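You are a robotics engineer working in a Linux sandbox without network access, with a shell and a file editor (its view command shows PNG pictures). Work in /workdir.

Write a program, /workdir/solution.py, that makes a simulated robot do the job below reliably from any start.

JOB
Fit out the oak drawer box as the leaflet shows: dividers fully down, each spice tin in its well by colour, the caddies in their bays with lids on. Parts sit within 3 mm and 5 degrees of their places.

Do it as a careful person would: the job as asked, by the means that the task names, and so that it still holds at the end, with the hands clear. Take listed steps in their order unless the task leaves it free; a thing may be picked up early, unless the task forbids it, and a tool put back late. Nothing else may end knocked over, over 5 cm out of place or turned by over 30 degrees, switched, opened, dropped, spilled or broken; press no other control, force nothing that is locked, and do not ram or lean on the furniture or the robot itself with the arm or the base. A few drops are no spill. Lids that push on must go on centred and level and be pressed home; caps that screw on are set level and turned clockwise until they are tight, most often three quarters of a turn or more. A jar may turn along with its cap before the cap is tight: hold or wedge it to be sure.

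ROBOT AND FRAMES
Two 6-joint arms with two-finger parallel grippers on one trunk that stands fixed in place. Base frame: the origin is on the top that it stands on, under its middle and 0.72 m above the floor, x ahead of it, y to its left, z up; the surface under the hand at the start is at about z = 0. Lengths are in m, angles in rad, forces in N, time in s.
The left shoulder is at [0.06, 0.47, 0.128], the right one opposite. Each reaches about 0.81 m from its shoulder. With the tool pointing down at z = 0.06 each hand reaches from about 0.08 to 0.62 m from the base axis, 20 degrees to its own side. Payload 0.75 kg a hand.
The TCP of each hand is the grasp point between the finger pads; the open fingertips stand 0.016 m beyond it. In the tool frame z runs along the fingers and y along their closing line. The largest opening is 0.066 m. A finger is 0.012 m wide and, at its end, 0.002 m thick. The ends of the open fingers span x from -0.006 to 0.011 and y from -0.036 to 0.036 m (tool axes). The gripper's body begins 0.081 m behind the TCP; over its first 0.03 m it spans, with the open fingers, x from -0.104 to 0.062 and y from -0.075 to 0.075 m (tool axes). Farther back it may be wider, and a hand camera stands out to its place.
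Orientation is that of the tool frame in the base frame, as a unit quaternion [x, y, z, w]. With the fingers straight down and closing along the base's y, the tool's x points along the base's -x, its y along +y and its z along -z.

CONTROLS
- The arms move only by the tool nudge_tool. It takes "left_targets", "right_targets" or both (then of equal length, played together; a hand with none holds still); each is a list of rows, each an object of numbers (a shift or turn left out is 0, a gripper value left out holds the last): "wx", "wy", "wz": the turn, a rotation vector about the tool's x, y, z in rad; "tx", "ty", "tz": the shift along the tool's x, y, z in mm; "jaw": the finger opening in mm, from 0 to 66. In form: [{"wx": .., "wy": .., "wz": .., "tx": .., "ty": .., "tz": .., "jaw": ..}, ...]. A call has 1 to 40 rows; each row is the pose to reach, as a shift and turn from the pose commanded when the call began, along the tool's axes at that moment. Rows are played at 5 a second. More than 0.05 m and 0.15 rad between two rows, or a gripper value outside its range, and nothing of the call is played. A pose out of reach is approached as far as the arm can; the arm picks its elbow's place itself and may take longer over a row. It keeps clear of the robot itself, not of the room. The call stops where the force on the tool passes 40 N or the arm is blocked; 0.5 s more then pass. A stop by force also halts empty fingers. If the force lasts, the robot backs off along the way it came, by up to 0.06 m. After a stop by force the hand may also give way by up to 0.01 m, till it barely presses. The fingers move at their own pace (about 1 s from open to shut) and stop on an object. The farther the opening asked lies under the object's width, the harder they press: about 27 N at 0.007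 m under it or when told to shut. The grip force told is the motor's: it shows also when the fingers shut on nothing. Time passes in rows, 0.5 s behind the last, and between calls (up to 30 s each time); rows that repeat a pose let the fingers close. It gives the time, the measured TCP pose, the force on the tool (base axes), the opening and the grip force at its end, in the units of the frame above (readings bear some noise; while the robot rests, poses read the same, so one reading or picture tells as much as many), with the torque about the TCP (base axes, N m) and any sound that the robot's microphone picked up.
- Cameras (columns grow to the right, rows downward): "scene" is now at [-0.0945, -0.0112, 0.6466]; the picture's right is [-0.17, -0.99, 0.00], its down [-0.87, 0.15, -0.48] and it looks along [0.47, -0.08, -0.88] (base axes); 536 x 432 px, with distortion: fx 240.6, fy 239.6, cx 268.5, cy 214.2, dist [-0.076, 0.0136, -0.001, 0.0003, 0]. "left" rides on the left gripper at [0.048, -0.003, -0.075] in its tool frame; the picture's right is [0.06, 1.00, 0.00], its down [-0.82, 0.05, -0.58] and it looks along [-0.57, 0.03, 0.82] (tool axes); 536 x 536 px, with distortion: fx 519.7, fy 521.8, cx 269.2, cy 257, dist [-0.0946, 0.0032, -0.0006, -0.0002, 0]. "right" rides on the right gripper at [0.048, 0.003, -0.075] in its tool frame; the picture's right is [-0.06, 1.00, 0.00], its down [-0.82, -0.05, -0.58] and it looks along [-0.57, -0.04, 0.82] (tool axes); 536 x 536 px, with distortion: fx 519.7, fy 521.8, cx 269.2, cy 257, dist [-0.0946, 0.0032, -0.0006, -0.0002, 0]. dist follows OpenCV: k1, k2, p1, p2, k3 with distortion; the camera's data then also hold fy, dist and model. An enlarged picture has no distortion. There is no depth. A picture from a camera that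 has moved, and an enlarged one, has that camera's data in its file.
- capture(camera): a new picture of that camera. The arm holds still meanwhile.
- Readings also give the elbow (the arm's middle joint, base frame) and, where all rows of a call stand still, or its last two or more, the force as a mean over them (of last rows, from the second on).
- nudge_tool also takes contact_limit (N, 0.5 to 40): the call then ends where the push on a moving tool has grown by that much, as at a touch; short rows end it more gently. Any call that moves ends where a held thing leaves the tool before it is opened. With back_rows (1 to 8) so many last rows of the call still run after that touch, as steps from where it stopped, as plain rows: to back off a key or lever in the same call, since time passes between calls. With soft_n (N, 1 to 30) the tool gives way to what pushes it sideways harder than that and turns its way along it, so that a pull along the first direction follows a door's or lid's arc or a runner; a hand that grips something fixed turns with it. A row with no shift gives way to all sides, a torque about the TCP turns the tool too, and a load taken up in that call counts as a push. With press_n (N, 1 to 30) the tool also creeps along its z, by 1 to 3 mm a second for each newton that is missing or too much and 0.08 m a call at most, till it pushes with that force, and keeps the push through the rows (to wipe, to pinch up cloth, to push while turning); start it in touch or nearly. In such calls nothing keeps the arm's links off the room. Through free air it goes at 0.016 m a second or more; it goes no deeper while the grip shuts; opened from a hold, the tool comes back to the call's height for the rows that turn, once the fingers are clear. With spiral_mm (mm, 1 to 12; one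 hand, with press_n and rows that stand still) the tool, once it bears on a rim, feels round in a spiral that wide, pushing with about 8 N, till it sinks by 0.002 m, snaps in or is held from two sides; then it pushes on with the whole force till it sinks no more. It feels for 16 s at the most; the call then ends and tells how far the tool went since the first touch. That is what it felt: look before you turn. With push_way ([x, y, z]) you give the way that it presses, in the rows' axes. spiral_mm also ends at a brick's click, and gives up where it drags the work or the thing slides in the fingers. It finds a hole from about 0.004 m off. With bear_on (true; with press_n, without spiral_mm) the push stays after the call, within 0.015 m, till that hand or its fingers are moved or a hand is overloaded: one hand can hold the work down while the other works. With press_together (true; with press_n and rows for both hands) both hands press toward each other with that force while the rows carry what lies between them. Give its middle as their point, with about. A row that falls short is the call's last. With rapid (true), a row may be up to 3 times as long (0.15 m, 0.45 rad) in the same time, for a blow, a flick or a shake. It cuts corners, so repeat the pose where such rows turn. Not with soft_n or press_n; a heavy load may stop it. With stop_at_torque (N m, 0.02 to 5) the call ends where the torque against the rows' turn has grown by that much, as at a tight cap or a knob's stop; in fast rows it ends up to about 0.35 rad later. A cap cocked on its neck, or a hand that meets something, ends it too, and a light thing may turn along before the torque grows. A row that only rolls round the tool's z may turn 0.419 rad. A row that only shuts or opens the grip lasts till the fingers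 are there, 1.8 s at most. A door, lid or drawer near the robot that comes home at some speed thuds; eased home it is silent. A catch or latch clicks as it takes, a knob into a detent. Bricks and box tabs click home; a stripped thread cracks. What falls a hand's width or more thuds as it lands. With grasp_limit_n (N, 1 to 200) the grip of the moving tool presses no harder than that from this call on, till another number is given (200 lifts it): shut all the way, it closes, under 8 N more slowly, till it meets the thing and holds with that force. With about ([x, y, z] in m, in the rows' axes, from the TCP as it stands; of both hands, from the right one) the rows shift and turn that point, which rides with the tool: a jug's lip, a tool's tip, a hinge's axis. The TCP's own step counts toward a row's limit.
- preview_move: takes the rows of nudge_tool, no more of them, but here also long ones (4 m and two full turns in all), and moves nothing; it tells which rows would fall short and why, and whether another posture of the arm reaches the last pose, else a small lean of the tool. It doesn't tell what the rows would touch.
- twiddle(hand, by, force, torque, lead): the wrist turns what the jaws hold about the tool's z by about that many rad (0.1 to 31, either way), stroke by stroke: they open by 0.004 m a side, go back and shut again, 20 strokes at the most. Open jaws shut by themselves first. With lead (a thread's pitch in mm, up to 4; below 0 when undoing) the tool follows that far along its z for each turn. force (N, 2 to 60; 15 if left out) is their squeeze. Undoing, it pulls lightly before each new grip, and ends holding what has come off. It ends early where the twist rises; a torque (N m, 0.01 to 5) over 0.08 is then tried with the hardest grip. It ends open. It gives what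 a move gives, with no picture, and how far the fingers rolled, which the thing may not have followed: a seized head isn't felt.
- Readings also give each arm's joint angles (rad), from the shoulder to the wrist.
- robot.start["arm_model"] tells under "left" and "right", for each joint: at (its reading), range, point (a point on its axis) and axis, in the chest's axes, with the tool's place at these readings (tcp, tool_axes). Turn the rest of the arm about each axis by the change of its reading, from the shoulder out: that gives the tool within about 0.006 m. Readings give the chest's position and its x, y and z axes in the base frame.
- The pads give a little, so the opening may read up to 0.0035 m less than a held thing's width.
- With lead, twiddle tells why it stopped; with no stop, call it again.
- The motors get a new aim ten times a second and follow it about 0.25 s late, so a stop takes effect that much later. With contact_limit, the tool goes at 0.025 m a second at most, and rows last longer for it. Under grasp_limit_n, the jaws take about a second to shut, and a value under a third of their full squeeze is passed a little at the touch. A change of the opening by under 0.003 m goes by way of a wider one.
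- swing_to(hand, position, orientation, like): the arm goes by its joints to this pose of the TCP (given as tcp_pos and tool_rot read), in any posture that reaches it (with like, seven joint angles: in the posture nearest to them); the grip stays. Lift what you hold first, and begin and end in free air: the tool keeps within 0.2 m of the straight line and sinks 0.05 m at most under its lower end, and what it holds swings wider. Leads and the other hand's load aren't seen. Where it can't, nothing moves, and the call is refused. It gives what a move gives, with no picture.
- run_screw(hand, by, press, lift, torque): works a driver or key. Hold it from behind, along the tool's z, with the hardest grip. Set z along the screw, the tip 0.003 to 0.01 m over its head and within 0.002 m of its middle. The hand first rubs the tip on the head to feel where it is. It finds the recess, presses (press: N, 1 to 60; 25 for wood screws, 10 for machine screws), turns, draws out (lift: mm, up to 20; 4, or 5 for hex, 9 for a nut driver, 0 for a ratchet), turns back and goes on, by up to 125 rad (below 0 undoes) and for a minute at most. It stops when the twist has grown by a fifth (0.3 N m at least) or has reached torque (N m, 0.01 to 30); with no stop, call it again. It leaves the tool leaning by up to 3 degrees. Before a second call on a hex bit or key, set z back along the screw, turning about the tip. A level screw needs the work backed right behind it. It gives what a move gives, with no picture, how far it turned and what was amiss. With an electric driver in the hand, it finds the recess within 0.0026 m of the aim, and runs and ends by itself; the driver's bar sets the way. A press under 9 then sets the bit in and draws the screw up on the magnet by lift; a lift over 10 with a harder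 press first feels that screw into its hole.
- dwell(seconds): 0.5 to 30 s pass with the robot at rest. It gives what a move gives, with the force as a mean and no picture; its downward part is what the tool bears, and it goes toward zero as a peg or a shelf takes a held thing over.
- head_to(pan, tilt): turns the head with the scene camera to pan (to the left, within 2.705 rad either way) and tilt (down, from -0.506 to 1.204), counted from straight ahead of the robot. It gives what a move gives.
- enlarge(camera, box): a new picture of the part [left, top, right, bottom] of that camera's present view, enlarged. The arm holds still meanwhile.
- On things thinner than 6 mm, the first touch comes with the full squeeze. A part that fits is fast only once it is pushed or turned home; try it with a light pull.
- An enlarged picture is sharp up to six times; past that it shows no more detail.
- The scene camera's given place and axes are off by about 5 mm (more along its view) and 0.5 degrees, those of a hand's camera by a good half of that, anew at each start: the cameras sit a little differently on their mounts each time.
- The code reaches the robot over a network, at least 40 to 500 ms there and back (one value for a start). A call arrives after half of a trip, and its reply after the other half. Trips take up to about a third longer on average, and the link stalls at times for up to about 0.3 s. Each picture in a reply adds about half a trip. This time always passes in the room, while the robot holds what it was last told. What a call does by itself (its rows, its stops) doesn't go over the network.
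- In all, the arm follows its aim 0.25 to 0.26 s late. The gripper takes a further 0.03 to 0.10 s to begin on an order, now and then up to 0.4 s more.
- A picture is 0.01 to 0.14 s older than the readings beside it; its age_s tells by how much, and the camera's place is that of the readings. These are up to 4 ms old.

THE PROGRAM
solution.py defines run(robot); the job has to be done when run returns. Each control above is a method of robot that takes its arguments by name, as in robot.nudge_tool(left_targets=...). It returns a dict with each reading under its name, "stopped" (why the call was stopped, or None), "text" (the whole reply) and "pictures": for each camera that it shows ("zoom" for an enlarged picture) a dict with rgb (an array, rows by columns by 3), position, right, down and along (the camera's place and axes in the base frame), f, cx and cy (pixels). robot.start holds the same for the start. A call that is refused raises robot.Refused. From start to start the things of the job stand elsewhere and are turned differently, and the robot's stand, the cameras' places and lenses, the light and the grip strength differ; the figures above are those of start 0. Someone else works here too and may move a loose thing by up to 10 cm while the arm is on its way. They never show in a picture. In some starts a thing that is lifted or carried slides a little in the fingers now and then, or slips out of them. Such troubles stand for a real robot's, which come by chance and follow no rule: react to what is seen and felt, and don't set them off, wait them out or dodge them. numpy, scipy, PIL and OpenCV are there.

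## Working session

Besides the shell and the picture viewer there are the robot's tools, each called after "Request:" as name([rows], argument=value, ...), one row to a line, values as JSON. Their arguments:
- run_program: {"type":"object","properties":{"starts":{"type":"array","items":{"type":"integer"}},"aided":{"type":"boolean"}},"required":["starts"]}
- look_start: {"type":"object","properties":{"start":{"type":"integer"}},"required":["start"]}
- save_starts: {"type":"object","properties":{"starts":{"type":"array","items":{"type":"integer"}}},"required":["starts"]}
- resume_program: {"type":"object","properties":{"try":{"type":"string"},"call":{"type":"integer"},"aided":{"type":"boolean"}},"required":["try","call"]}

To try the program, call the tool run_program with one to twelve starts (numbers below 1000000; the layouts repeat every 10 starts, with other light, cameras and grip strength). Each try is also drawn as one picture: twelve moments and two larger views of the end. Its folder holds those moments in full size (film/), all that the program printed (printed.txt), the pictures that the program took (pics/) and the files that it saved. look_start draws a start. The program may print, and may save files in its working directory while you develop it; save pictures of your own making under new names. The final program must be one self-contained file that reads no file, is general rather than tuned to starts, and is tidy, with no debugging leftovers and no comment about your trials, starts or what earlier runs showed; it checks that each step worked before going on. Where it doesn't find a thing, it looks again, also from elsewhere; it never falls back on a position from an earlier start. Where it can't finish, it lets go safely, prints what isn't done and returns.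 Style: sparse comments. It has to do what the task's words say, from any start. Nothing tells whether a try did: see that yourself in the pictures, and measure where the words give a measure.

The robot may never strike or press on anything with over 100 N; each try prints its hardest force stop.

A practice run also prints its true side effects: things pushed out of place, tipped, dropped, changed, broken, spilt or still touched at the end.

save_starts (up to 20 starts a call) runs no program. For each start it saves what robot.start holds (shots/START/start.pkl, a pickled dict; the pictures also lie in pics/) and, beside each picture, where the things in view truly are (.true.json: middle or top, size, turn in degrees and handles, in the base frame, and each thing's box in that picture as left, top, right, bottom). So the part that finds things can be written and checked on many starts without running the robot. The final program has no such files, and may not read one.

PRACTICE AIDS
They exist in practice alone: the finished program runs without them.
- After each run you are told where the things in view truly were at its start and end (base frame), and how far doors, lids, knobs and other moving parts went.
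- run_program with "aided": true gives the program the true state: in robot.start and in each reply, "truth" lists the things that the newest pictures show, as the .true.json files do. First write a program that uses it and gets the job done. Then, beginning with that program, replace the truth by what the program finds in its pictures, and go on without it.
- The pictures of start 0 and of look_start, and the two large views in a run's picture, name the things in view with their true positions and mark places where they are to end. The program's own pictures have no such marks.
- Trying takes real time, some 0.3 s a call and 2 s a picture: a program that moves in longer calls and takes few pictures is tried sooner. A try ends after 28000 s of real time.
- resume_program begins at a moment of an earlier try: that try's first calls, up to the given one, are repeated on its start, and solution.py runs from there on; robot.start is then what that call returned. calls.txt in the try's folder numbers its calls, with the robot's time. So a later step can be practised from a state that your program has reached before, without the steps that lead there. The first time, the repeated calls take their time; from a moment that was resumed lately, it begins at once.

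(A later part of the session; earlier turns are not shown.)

Request:
run_program(starts=[4], aided=true)

```text
start 4: the program ran to its end; ended at 7 s after 14 calls; force stops 0; side effects: none; picture: runs/003_start4/film.png
truly, at the start (base frame, m): oak drawer box middle [0.314, -0.133, 0.039], turned -1.0 degrees; dark grooved divider middle [0.355, 0.095, 0.026], turned -90.0 degrees; twin slot divider middle [0.355, 0.135, 0.026], turned 0.0 degrees; cross divider middle [0.355, 0.215, 0.026], turned -90.0 degrees; cross divider middle [0.355, 0.175, 0.026], turned -90.0 degrees; dark spice rack middle [0.355, -0.335, 0.011], turned -90.0 degrees; red paprika tin middle [0.394, -0.416, 0.03], turned -173.0 degrees; yellow turmeric tin middle [0.117, -0.355, 0.03], turned -90.0 degrees; green oregano tin middle [0.228, -0.444, 0.03], turned 81.0 degrees; white salt tin middle [0.302, -0.556, 0.03], turned 68.0 degrees; black pepper tin middle [0.187, -0.376, 0.03], turned -43.0 degrees; oak caddy middle [0.56, 0.291, 0.027], turned -136.0 degrees; caddy lid middle [0.448, -0.486, 0.013], turned -86.0 degrees; oak caddy middle [0.406, 0.321, 0.027], turned 55.0 degrees; caddy lid middle [0.438, -0.621, 0.013], turned -91.0 degrees; oak caddy middle [0.203, 0.381, 0.027], turned 146.0 degrees
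truly, at the end (base frame, m): oak drawer box middle [0.314, -0.133, 0.039], turned -1.0 degrees; dark grooved divider middle [0.355, 0.095, 0.026], turned -90.0 degrees; twin slot divider middle [0.355, 0.135, 0.026], turned 0.0 degrees; cross divider middle [0.355, 0.215, 0.026], turned -90.0 degrees; cross divider middle [0.355, 0.175, 0.026], turned -90.0 degrees; dark spice rack middle [0.355, -0.335, 0.011], turned -90.0 degrees; red paprika tin middle [0.394, -0.416, 0.03], turned -173.0 degrees; yellow turmeric tin middle [0.117, -0.355, 0.03], turned -90.0 degrees; green oregano tin middle [0.228, -0.444, 0.03], turned 81.0 degrees; white salt tin middle [0.302, -0.556, 0.03], turned 68.0 degrees; black pepper tin middle [0.187, -0.376, 0.03], turned -43.0 degrees; oak caddy middle [0.56, 0.291, 0.027], turned -136.0 degrees; caddy lid middle [0.448, -0.486, 0.013], turned -86.0 degrees; oak caddy middle [0.406, 0.321, 0.027], turned 55.0 degrees; caddy lid middle [0.438, -0.621, 0.013], turned -91.0 degrees; oak caddy middle [0.203, 0.381, 0.027], turned 146.0 degrees
as an f, cx and cy of its own
{'position': array([-0.0777, -0.0397,  0.6848]), 'right': array([-0.4344, -0.9007,  0.    ]), 'down': array([-0.5089,  0.2454, -0.8251]), 'along': array([ 0.7432, -0.3584, -0.565 ]), 'f': 1778.9, 'cx': 332.9, 'cy': 19.6, 'age_s': 0.037, 'rgb': (434, 536, 3)}
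6.15 times; it has an f, cx and cy of its own
{'position': array([-0.0777, -0.0397,  0.6848]), 'right': array([-0.4344, -0.9007,  0.    ]), 'down': array([-0.5089,  0.2454, -0.8251]), 'along': array([ 0.7432, -0.3584, -0.565 ]), 'f': 1783.5, 'cx': 338.8, 'cy': 236.6, 'age_s': 0.043, 'rgb': (434, 536, 3)}
6.13 times; it has an f, cx and cy of its own
{'position': array([-0.0777, -0.0397,  0.6848]), 'right': array([-0.4344, -0.9007,  0.    ]), 'down': array([-0.5089,  0.2454, -0.8251]), 'along': array([ 0.7432, -0.3584, -0.565 ]), 'f': 1778.9, 'cx': 48.5, 'cy': 112.4, 'age_s': 0.039, 'rgb': (434, 536, 3)}
6.14 times; it has an f, cx and cy of its own
{'position': array([-0.0777, -0.0397,  0.6848]), 'right': array([-0.4344, -0.9007,  0.    ]), 'down': array([-0.5089,  0.2454, -0.8251]), 'along': array([ 0.7432, -0.3584, -0.565 ]), 'f': 1781.2, 'cx': 30.1, 'cy': 317.3, 'age_s': 0.022, 'rgb': (434, 536, 3)}
2.83 times; it has an f, cx and cy of its own
{'position': array([-0.0883, -0.    ,  0.6518]), 'right': array([ 1.e-04, -1.e+00,  0.e+00]), 'down': array([-8.411e-01, -1.000e-04, -5.408e-01]), 'along': array([ 5.408e-01,  1.000e-04, -8.411e-01]), 'f': 819.8, 'cx': 116.2, 'cy': 225.8, 'age_s': 0.035, 'rgb': (434, 536, 3)}
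3.87 times; it has an f, cx and cy of its own
{'position': array([-0.0883, -0.    ,  0.6518]), 'right': array([ 1.e-04, -1.e+00,  0.e+00]), 'down': array([-8.411e-01, -1.000e-04, -5.408e-01]), 'along': array([ 5.408e-01,  1.000e-04, -8.411e-01]), 'f': 1122.8, 'cx': 501.8, 'cy': 272.8, 'age_s': 0.041, 'rgb': (434, 536, 3)}
2.72 times; it has an f, cx and cy of its own
{'position': array([-0.0883, -0.    ,  0.6518]), 'right': array([ 1.e-04, -1.e+00,  0.e+00]), 'down': array([-8.411e-01, -1.000e-04, -5.408e-01]), 'along': array([ 5.408e-01,  1.000e-04, -8.411e-01]), 'f': 790.4, 'cx': -205.7, 'cy': 251.7, 'age_s': 0.047, 'rgb': (434, 536, 3)}
7.05 times; it has an f, cx and cy of its own
{'position': array([-0.0883, -0.    ,  0.6518]), 'right': array([ 1.e-04, -1.e+00,  0.e+00]), 'down': array([-8.411e-01, -1.000e-04, -5.408e-01]), 'along': array([ 5.408e-01,  1.000e-04, -8.411e-01]), 'f': 2044.1, 'cx': 1102.4, 'cy': 427.5, 'age_s': 0.02, 'rgb': (434, 536, 3)}
```

```bash
cd /workdir; ls -R runs/003_start4 | head -80; head -c 3500 runs/003_start4/printed.txt; cat runs/003_start4/calls.txt
```

```text
runs/003_start4:
calls.txt
film
film.png
pics
printed.txt
solution.py

runs/003_start4/film:
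00_0s.png
01_0s.png
02_3s.png
03_3s.png
04_3s.png
05_3s.png
06_6s.png
07_6s.png
08_6s.png
09_6s.png
10_7s.png
11_7s.png

runs/003_start4/pics:
000_left.json
000_left.png
000_right.json
000_right.png
000_scene.json
000_scene.png
003_scene.json
003_scene.png
004_zoom.json
004_zoom.png
005_zoom.json
005_zoom.png
006_zoom.json
006_zoom.png
007_zoom.json
007_zoom.png
008_zoom.json
008_zoom.png
010_scene.json
010_scene.png
011_zoom.json
011_zoom.png
012_zoom.json
012_zoom.png
013_zoom.json
013_zoom.png
014_zoom.json
014_zoom.png
time_s: 1.7
left_tcp_pos: [0.3959, 0.4694, 0.2044]
left_tool_rot: [0.0, 1.0, 0.0, -0.005]
left_ft_force: [-0.4, 0.1, 0.7]
left_torque: [0.02, 0.02, 0.02]
left_grip_width: 0.066
left_grip_force: 0.0
left_joint angles: [0.002, -0.068, 0.0, 1.73, 0.0, 1.491, 0.0]
left_elbow: [0.0989, 0.4701, 0.431]
right_tcp_pos: [0.2028, -0.6024, 0.2467]
right_tool_rot: [-0.002, 1.0, 0.003, -0.006]
right_ft_force: [3.3, -1.9, 1.8]
right_torque: [-0.12, -0.04, -0.01]
right_grip_width: 0.066
right_grip_force: 0.0
right_joint angles: [-0.744, -0.531, 0.0, 2.004, -0.003, 1.686, -0.747]
right_elbow: [-0.0142, -0.4021, 0.4169]
chest position: [0.0001, 0.0001, 0.1279]
chest axes: [[1.0, 0.0, 0.0], [0.0, 1.0, 0.0], [0.0, 0.0, 1.0]]
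head pan, tilt: [-0.166, 1.037]
time_s: 3.2
left_tcp_pos: [0.3959, 0.4694, 0.2044]
left_tool_rot: [0.0, 1.0, 0.0, -0.005]
left_ft_force: [-0.2, -0.6, 0.3]
left_torque: [0.05, 0.08, 0.01]
left_grip_width: 0.066
left_grip_force: 0.0
left_joint angles: [0.002, -0.068, 0.0, 1.73, 0.0, 1.491, 0.0]
left_elbow: [0.0989, 0.4701, 0.431]
right_tcp_pos: [0.2018, -0.602, 0.2461]
right_tool_rot: [-0.001, 1.0, 0.005, -0.007]
right_ft_force: [2.4, -2.4, 1.0]
right_torque: [-0.1, -0.02, -0.01]
right_grip_width: 0.066
right_grip_force: 0.1
right_joint angles: [-0.747, -0.534, 0.0, 2.007, -0.002, 1.686, -0.749]
right_elbow: [-0.014, -0.4011, 0.417]
chest position: [0.0001, 0.0001, 0.1279]
chest axes: [[1.0, 0.0, 0.0], [0.0, 1.0, 0.0], [0.0, 0.0, 1.0]]
head pan, tilt: [-0.449, 0.6] dict_keys(['stopped', 'text', 'time_s', 'left_tcp_pos', 'left_tool_rot', 'left_ft_force', 'left_torque', 'left_grip_width', 'left_grip_force', 'left_joint angles', 'left_elbow', 'right_tcp_pos', 'right_tool_rot', 'right_ft_force', 'right_torque', 'right_grip_width', 'right_grip_force', 'right_joint angles', 'right_elbow', 'chest position', 'chest axes', 'head pan, tilt', 'truth', 'pictures']) []
taken dict_keys(['stopped', 'text', 'taken', 'truth', 'pictures'])
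3.29 times; it has an f, cx and cy of its own
{'position': array([-0.0777, -0.0397,  0.6848]), 'right': array([-0.4344, -0.9007,  0.    ]), 'down': array([-0.5089,  0.2454, -0.8251]), 'along': array([ 0.7432, -0.3584, -0.565 ]), 'f': 955.0, 'cx': 219.5, 'cy': 197.1, 'age_s': 0.021, 'rgb': (434, 536, 3)}
6.13 times; it has an f, cx and cy of its own
{'position': array([-0.0777, -0.0397,  0.6848]), 'right': array([-0.4344, -0.9007,  0.    ]), 'down': array([-0.5089,  0.2454, -0.8251]), 'along': array([ 0.7432, -0.3584, -0.565 ]), 'f': 1778.9, 'cx': 332.9, 'cy': 19.6, 'age_s': 0.037, 'rgb': (434, 536, 3)}
6.15 times; it has an f, cx and cy of its own
{'position': array([-0.0777, -0.0397,  0.6848]), 'right': array([-0.4344, -0.9007,  0.    ]), 'down': array([-0.5089,  0.2454, -0.8251]), 'along': array([ 0.7432, -0.3584, -0.565 ]), 'f': 1783.5, 'cx': 338.8, 'cy': 236.6, 'age_s': 0.043, 'rgb': (434, 536, 3)}
6.13 times; it has an f, cx and cy of its own
{'position': array([-0.0777, -0.0397,  0.6848]), 'right': array([-0.4344, -0.9007,  0.    ]), 'down': array([-0.5089,  0.2454, -0.8251]), 'along': array([ 0.7432, -0.3584, -0.565 ]), 'f': 1778.9, 'cx': 48.5, 'cy': 112.4, 'age_s': 0.039, 'rgb': (434, 536, 3)}
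6.14 times; it has an f, cx and cy of its own
{'position': array([-0.0777, -0.0397,  0.6848]), 'right': array([-0.4344, -0.9007,  0.    ]), 'down': array([-0.5089,  0.2454, -0.8251]), 'along': array([ 0.7432, -0.3584, -0.565 ]), 'f': 1781.2, 'cx': 30.1, 'cy': 317.3, 'age_s': 0.022, 'rgb': (434, 536, 3)}
2.83 times; it has 1 1.7 s swing_to
2 3.2 s head_to
3 3.4 s capture
4 3.6 s enlarge
5 3.9 s enlarge
6 4.1 s enlarge
7 4.3 s enlarge
8 4.6 s enlarge
9 6.1 s head_to
10 6.3 s capture
11 6.5 s enlarge
12 6.8 s enlarge
13 7.0 s enlarge
14 7.2 s enlarge
```

View /workdir/runs/003_start4/film.png

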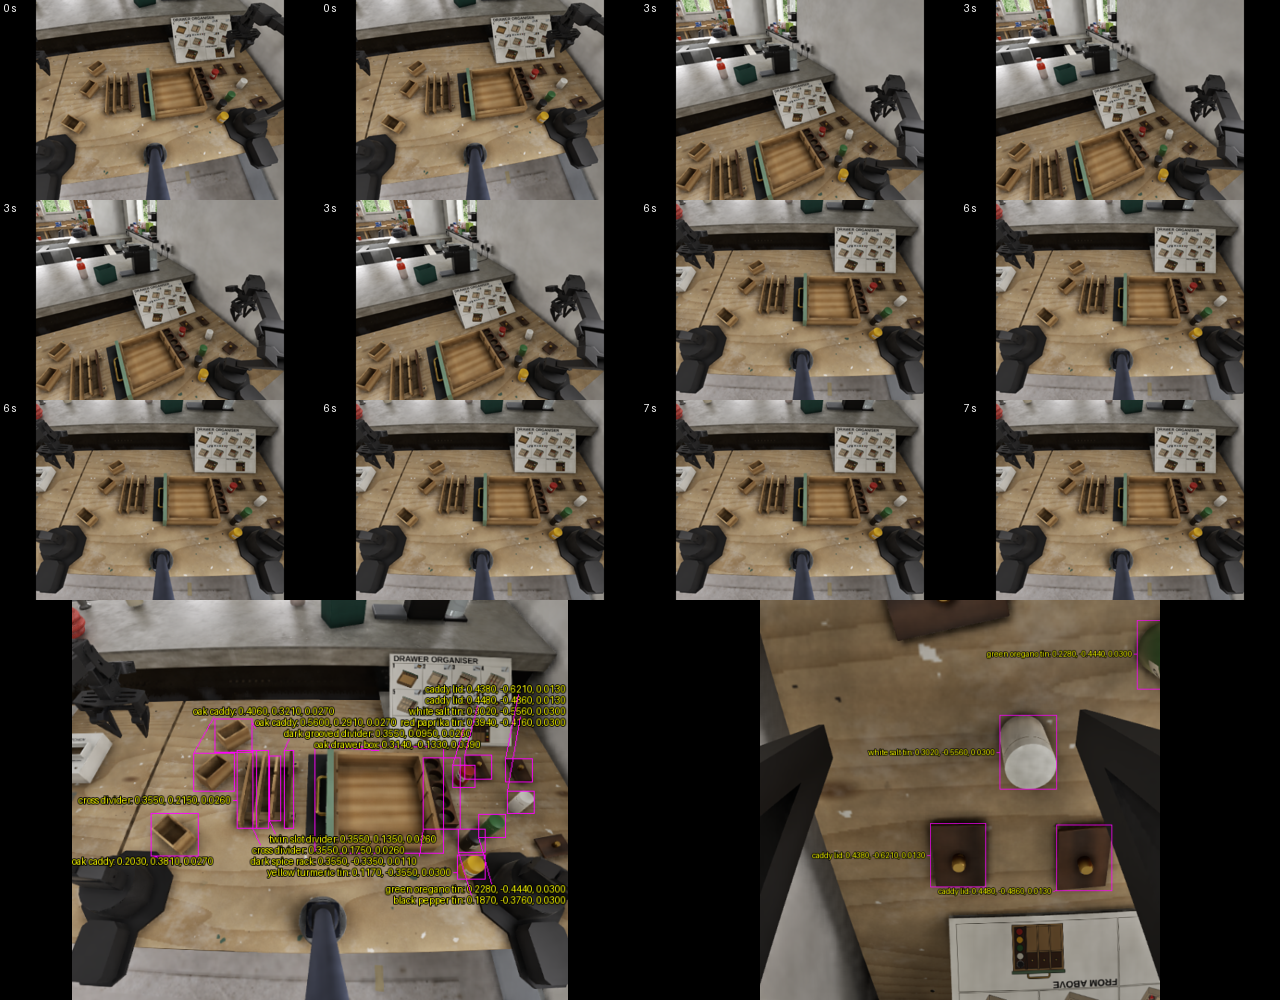

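```bash
cd /workdir; cat > mont.py <<'EOF'
import sys
from PIL import Image, ImageDraw
def mont(files,out,cols=2,scale=1.0,label=True):
    ims=[Image.open(f).convert('RGB') if isinstance(f,str) else Image.fromarray(f) for f in files]
    w=int(max(i.width for i in ims)*scale); h=int(max(i.height for i in ims)*scale)
    rows=(len(ims)+cols-1)//cols
    W=Image.new('RGB',(w*cols,h*rows))
    for k,im in enumerate(ims):
        im=im.resize((int(im.width*scale),int(im.height*scale)),Image.LANCZOS)
        if label and isinstance(files[k],str): ImageDraw.Draw(im).text((3,3),files[k].split('/')[-1],fill=(255,255,0))
        W.paste(im,((k%cols)*w,(k//cols)*h))
    W.save(out)
if __name__=='__main__':
    mont(sys.argv[4:],sys.argv[1],int(sys.argv[2]),float(sys.argv[3]))
EOF
P=runs/003_start4/pics; python3 mont.py tmp/a.png 2 1.5 $P/006_zoom.png $P/008_zoom.png $P/005_zoom.png $P/007_zoom.png;  python3 mont.py tmp/b.png 2 1.5 $P/011_zoom.png $P/012_zoom.png $P/013_zoom.png $P/014_zoom.png
```

```text
(no output)
```

View /workdir/tmp/a.png

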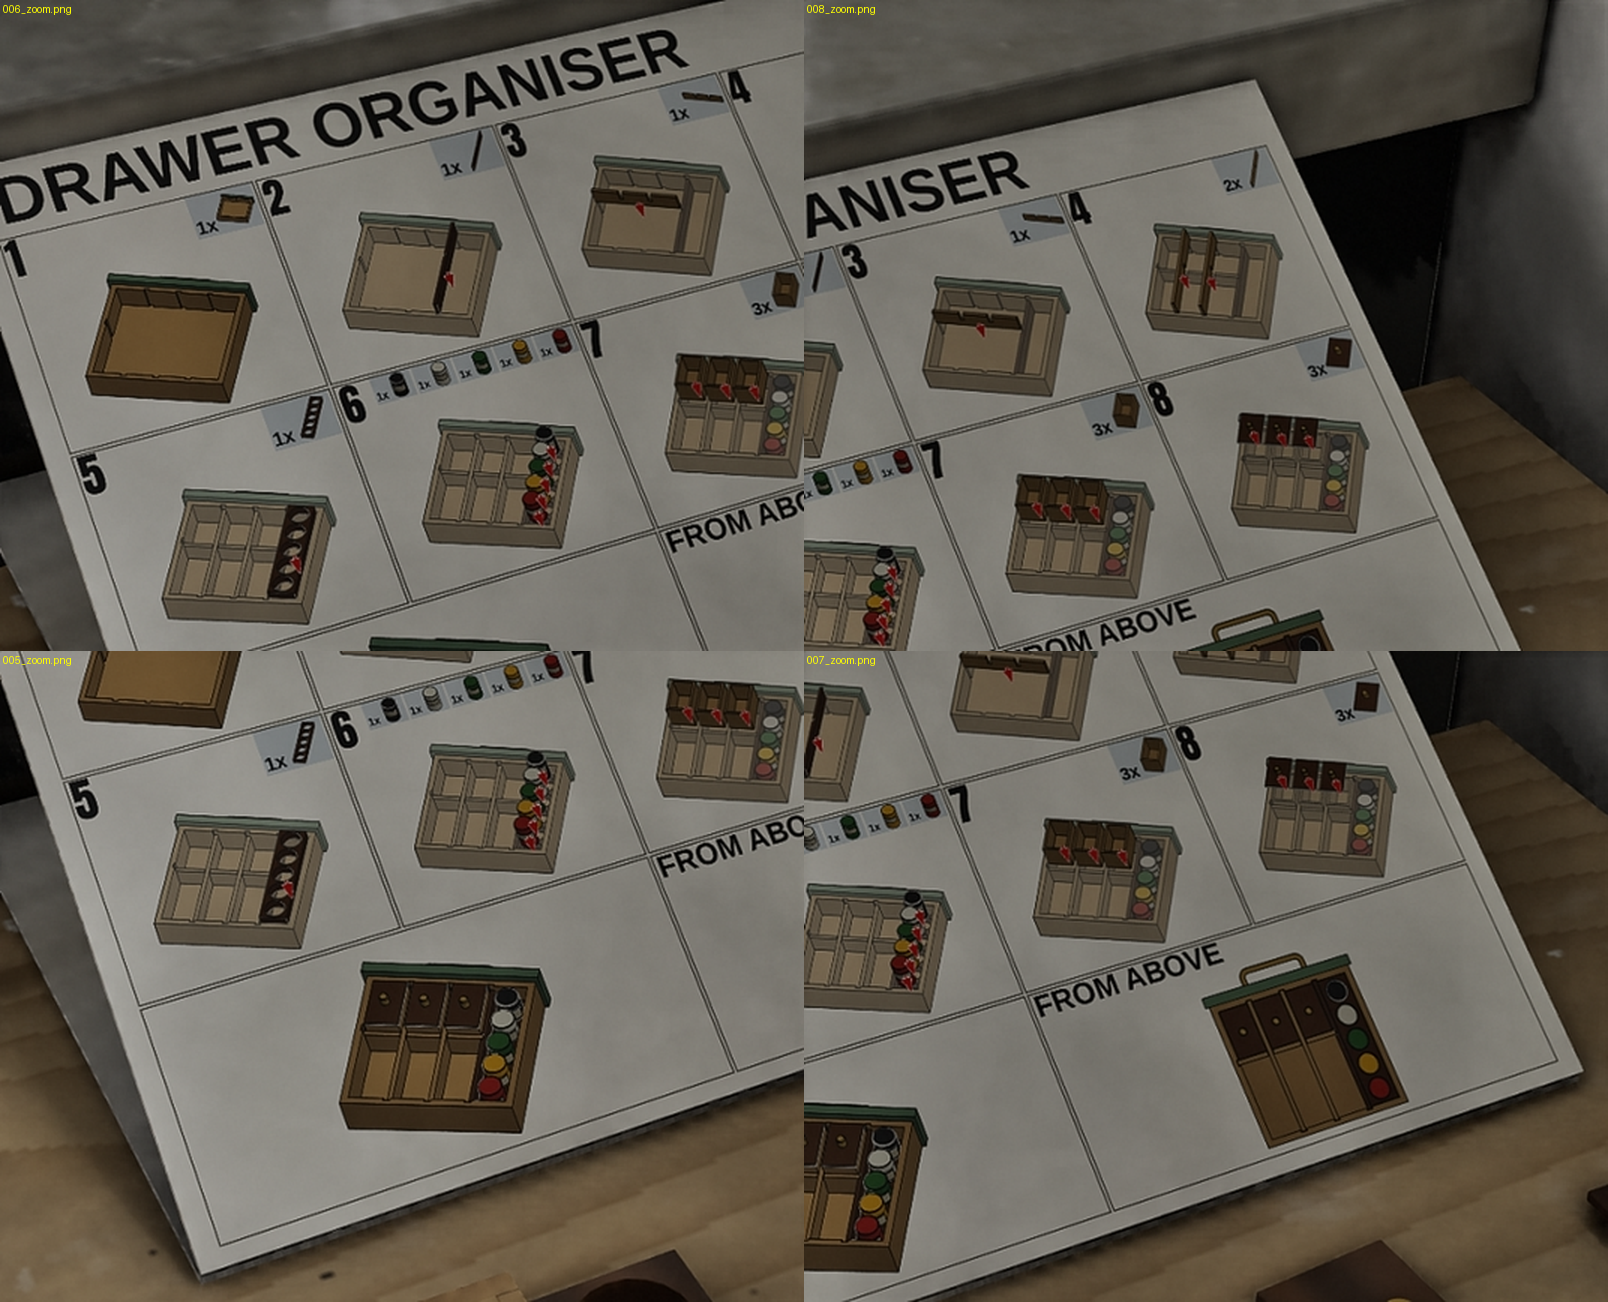

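View /workdir/tmp/b.png

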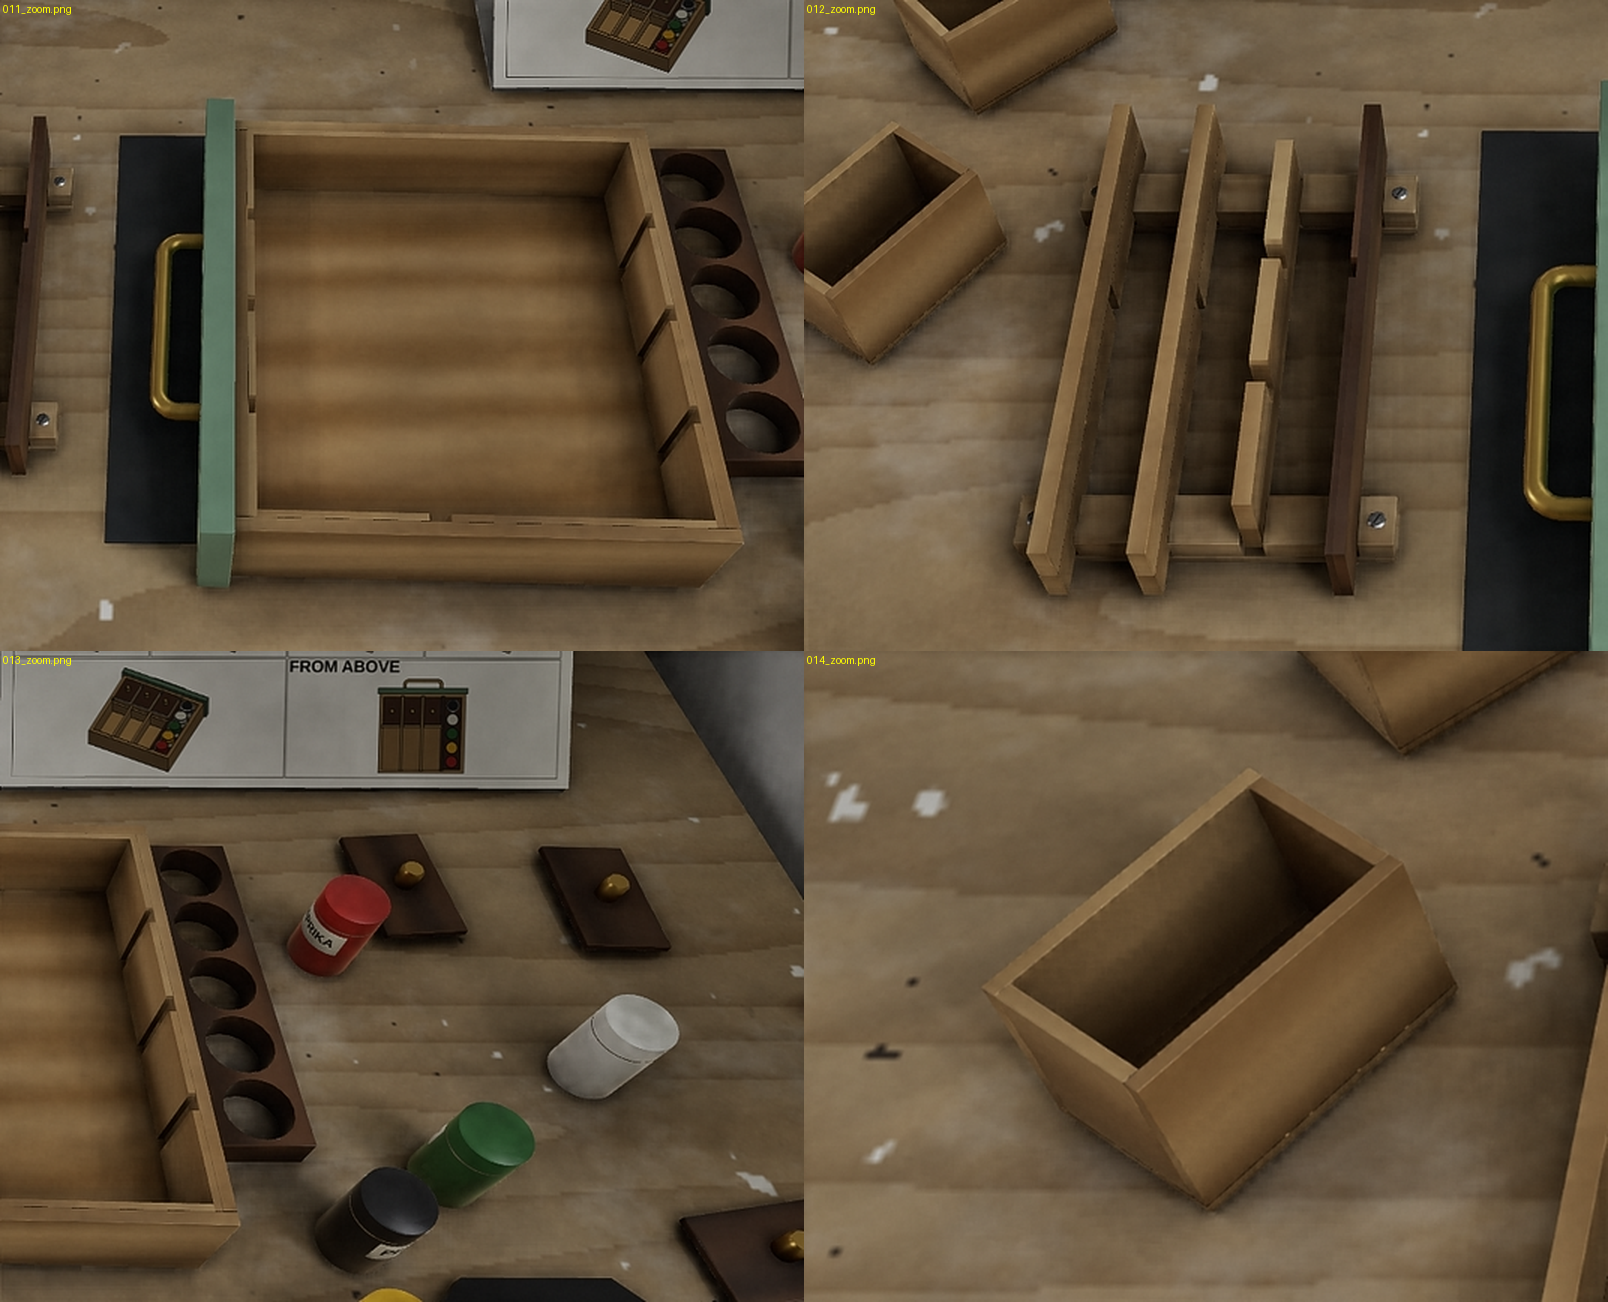

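```bash
cd /workdir; cat > solution.py <<'EOF'
import numpy as np, pickle, time
from scipy.spatial.transform import Rotation as Ro
def Rd(yaw,pitch=0):
    return (Ro.from_euler('z',yaw,degrees=True)*Ro.from_quat([0,1,0,0])*Ro.from_euler('y',pitch,degrees=True))
def run(robot):
    def show(r,h): print(r['time_s'],r['stopped'],r[h+'_tcp_pos'],r[h+'_tool_rot'],r[h+'_ft_force'],r[h+'_joint angles'],list(r['pictures']))
    def sw(h,p,yaw,pitch=0):
        try:
            r=robot.swing_to(hand=h,position=p,orientation=list(Rd(yaw,pitch).as_quat())); show(r,h)
            r=robot.dwell(seconds=1); show(r,h)
        except robot.Refused as e: print('refused',e)
    def quad(c):
        robot.capture(camera=c)
        for b in ([130,0,400,270],[130,266,400,536]): robot.enlarge(camera=c,box=b)
    t=time.time()
    sw('left',[0.33,0.15,0.14],0,20); quad('left')
    sw('left',[0.355,0.29,0.09],-90,-15); quad('left')
    sw('left',[0.3,0.4,0.2],0,0)
    sw('right',[0.38,-0.16,0.12],0,0); quad('right')
    sw('right',[0.36,-0.06,0.12],90,-20); quad('right')
    sw('right',[0.355,0.02,0.14],90,-35); quad('right')
    sw('right',[0.3,-0.325,0.1],0,0); quad('right')
    sw('right',[0.40,-0.672,0.06],0,-20); quad('right')
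    sw('right',[0.3,-0.2,0.2],0,0)
    print('T',time.time()-t)
    r=robot.preview_move(right_targets=[dict(tx=10),dict(tx=-600)]); print(r)
    t=time.time()
    r=robot.nudge_tool(right_targets=[dict(tx=0)]); print(r['text'],list(r['pictures']))
    for ax in ('tx','ty','tz'):
        for sg in (1,-1):
            print(ax,sg)
            for i in range(6):
                r=robot.nudge_tool(right_targets=[{ax:2*sg}]); show(r,'right')
    print('T',time.time()-t)
EOF
```

```text
(no output)
```

Request:
run_program(starts=[0], aided=true)

```text
start 0: the program ran to its end; ended at 91 s after 77 calls; force stops 0; side effects: none; picture: runs/004_start0/film.png
truly, at the start (base frame, m): oak drawer box middle [0.354, -0.122, 0.039], turned -89.0 degrees; dark grooved divider middle [0.355, 0.095, 0.026], turned -90.0 degrees; twin slot divider middle [0.355, 0.135, 0.026], turned 0.0 degrees; cross divider middle [0.355, 0.215, 0.026], turned -90.0 degrees; cross divider middle [0.355, 0.175, 0.026], turned -90.0 degrees; dark spice rack middle [0.357, -0.325, 0.011], turned -93.0 degrees; red paprika tin middle [0.45, -0.404, 0.03], turned 2.0 degrees; yellow turmeric tin middle [0.333, -0.6, 0.03], turned -66.0 degrees; green oregano tin middle [0.296, -0.406, 0.03], turned -74.0 degrees; white salt tin middle [0.341, -0.494, 0.03], turned -102.0 degrees; black pepper tin middle [0.17, -0.37, 0.03], turned 48.0 degrees; oak caddy middle [0.242, 0.369, 0.027], turned -13.0 degrees; caddy lid middle [0.444, -0.494, 0.013], turned -30.0 degrees; oak caddy middle [0.566, 0.234, 0.027], turned 29.0 degrees; caddy lid middle [0.464, -0.672, 0.013], turned -179.0 degrees; oak caddy middle [0.537, 0.418, 0.027], turned 115.0 degrees
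truly, at the end (base frame, m): oak drawer box middle [0.354, -0.122, 0.039], turned -89.0 degrees; dark grooved divider middle [0.355, 0.095, 0.026], turned -90.0 degrees; twin slot divider middle [0.355, 0.135, 0.026], turned 0.0 degrees; cross divider middle [0.355, 0.215, 0.026], turned -90.0 degrees; cross divider middle [0.355, 0.175, 0.026], turned -90.0 degrees; dark spice rack middle [0.357, -0.325, 0.011], turned -93.0 degrees; red paprika tin middle [0.45, -0.404, 0.03], turned 2.0 degrees; yellow turmeric tin middle [0.333, -0.6, 0.03], turned -66.0 degrees; green oregano tin middle [0.296, -0.406, 0.03], turned -74.0 degrees; white salt tin middle [0.341, -0.494, 0.03], turned -102.0 degrees; black pepper tin middle [0.17, -0.37, 0.03], turned 48.0 degrees; oak caddy middle [0.242, 0.369, 0.027], turned -13.0 degrees; caddy lid middle [0.444, -0.494, 0.013], turned -30.0 degrees; oak caddy middle [0.566, 0.234, 0.027], turned 29.0 degrees; caddy lid middle [0.464, -0.672, 0.013], turned -179.0 degrees; oak caddy middle [0.537, 0.418, 0.027], turned 115.0 degrees
0, 1.0, -0.004, -0.005] [-3.5, -3.5, -1.8] [0.862, 0.044, 0.0, 1.628, 0.002, 1.484, 0.862] []
ty -1
71.9 None [0.2991, -0.1898, 0.195] [0.0, 1.0, -0.004, -0.005] [-0.4, -0.1, 1.5] [0.862, 0.044, 0.0, 1.628, 0.002, 1.484, 0.862] []
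73.0 None [0.2993, -0.1906, 0.1944] [0.001, 1.0, -0.005, -0.005] [0.7, 2.0, 2.4] [0.862, 0.044, 0.0, 1.63, 0.002, 1.484, 0.862] []
74.1 None [0.2991, -0.1912, 0.1936] [0.001, 1.0, -0.006, -0.006] [2.1, 2.2, 1.1] [0.86, 0.044, 0.0, 1.634, 0.002, 1.484, 0.86] []
75.2 None [0.3002, -0.1941, 0.1918] [0.001, 1.0, -0.009, -0.009] [1.6, 3.7, 1.5] [0.853, 0.044, 0.0, 1.641, 0.002, 1.484, 0.855] []
76.3 None [0.3002, -0.1963, 0.1898] [0.001, 1.0, -0.011, -0.01] [3.4, 4.0, 1.4] [0.85, 0.044, 0.0, 1.648, 0.002, 1.484, 0.85] []
77.5 None [0.3002, -0.1981, 0.1881] [0.001, 1.0, -0.013, -0.012] [3.3, 4.5, 1.8] [0.846, 0.044, 0.0, 1.653, 0.002, 1.482, 0.848] []
tz 1
78.6 None [0.2999, -0.1985, 0.1863] [0.001, 1.0, -0.014, -0.013] [3.8, 4.8, 1.9] [0.846, 0.042, 0.0, 1.66, 0.002, 1.478, 0.848] []
79.7 None [0.2999, -0.1989, 0.1852] [0.001, 1.0, -0.013, -0.012] [3.5, 3.8, 0.9] [0.846, 0.042, 0.0, 1.663, 0.002, 1.473, 0.848] []
80.8 None [0.3002, -0.1983, 0.1842] [0.001, 1.0, -0.012, -0.011] [2.0, 3.6, 1.5] [0.846, 0.042, 0.0, 1.667, 0.002, 1.466, 0.846] []
82.0 None [0.3005, -0.1982, 0.1834] [0.001, 1.0, -0.011, -0.01] [2.5, 3.4, 1.0] [0.846, 0.042, 0.0, 1.67, 0.002, 1.461, 0.846] []
83.0 None [0.3005, -0.199, 0.1815] [0.001, 1.0, -0.012, -0.01] [1.8, 2.9, 1.7] [0.845, 0.04, 0.0, 1.677, 0.002, 1.454, 0.845] []
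84.2 None [0.3007, -0.1993, 0.1802] [0.001, 1.0, -0.011, -0.01] [3.0, 3.5, 1.1] [0.843, 0.04, 0.0, 1.682, 0.002, 1.449, 0.845] []
tz -1
85.2 None [0.3006, -0.1994, 0.1801] [0.001, 1.0, -0.011, -0.01] [0.9, 1.9, -1.0] [0.843, 0.04, 0.0, 1.684, 0.002, 1.447, 0.845] []
86.3 None [0.2998, -0.2003, 0.1802] [0.001, 1.0, -0.013, -0.012] [-1.0, -0.1, -2.2] [0.843, 0.04, 0.0, 1.682, 0.002, 1.456, 0.845] []
87.4 None [0.2995, -0.2004, 0.1816] [0.001, 1.0, -0.014, -0.012] [-0.6, -0.8, -3.0] [0.843, 0.04, 0.0, 1.679, 0.002, 1.461, 0.845] []
88.5 None [0.2997, -0.2003, 0.183] [0.001, 1.0, -0.014, -0.012] [0.1, -1.2, -2.7] [0.843, 0.038, 0.0, 1.676, 0.002, 1.464, 0.845] []
89.7 None [0.2998, -0.2004, 0.1843] [0.001, 1.0, -0.014, -0.012] [-0.6, -0.2, -3.2] [0.843, 0.038, 0.0, 1.67, 0.002, 1.47, 0.845] []
90.7 None [0.2996, -0.2006, 0.1868] [0.001, 1.0, -0.015, -0.013] [-0.9, -0.6, -3.1] [0.843, 0.038, 0.0, 1.663, 0.002, 1.48, 0.845] []
T 34.856040716171265
```

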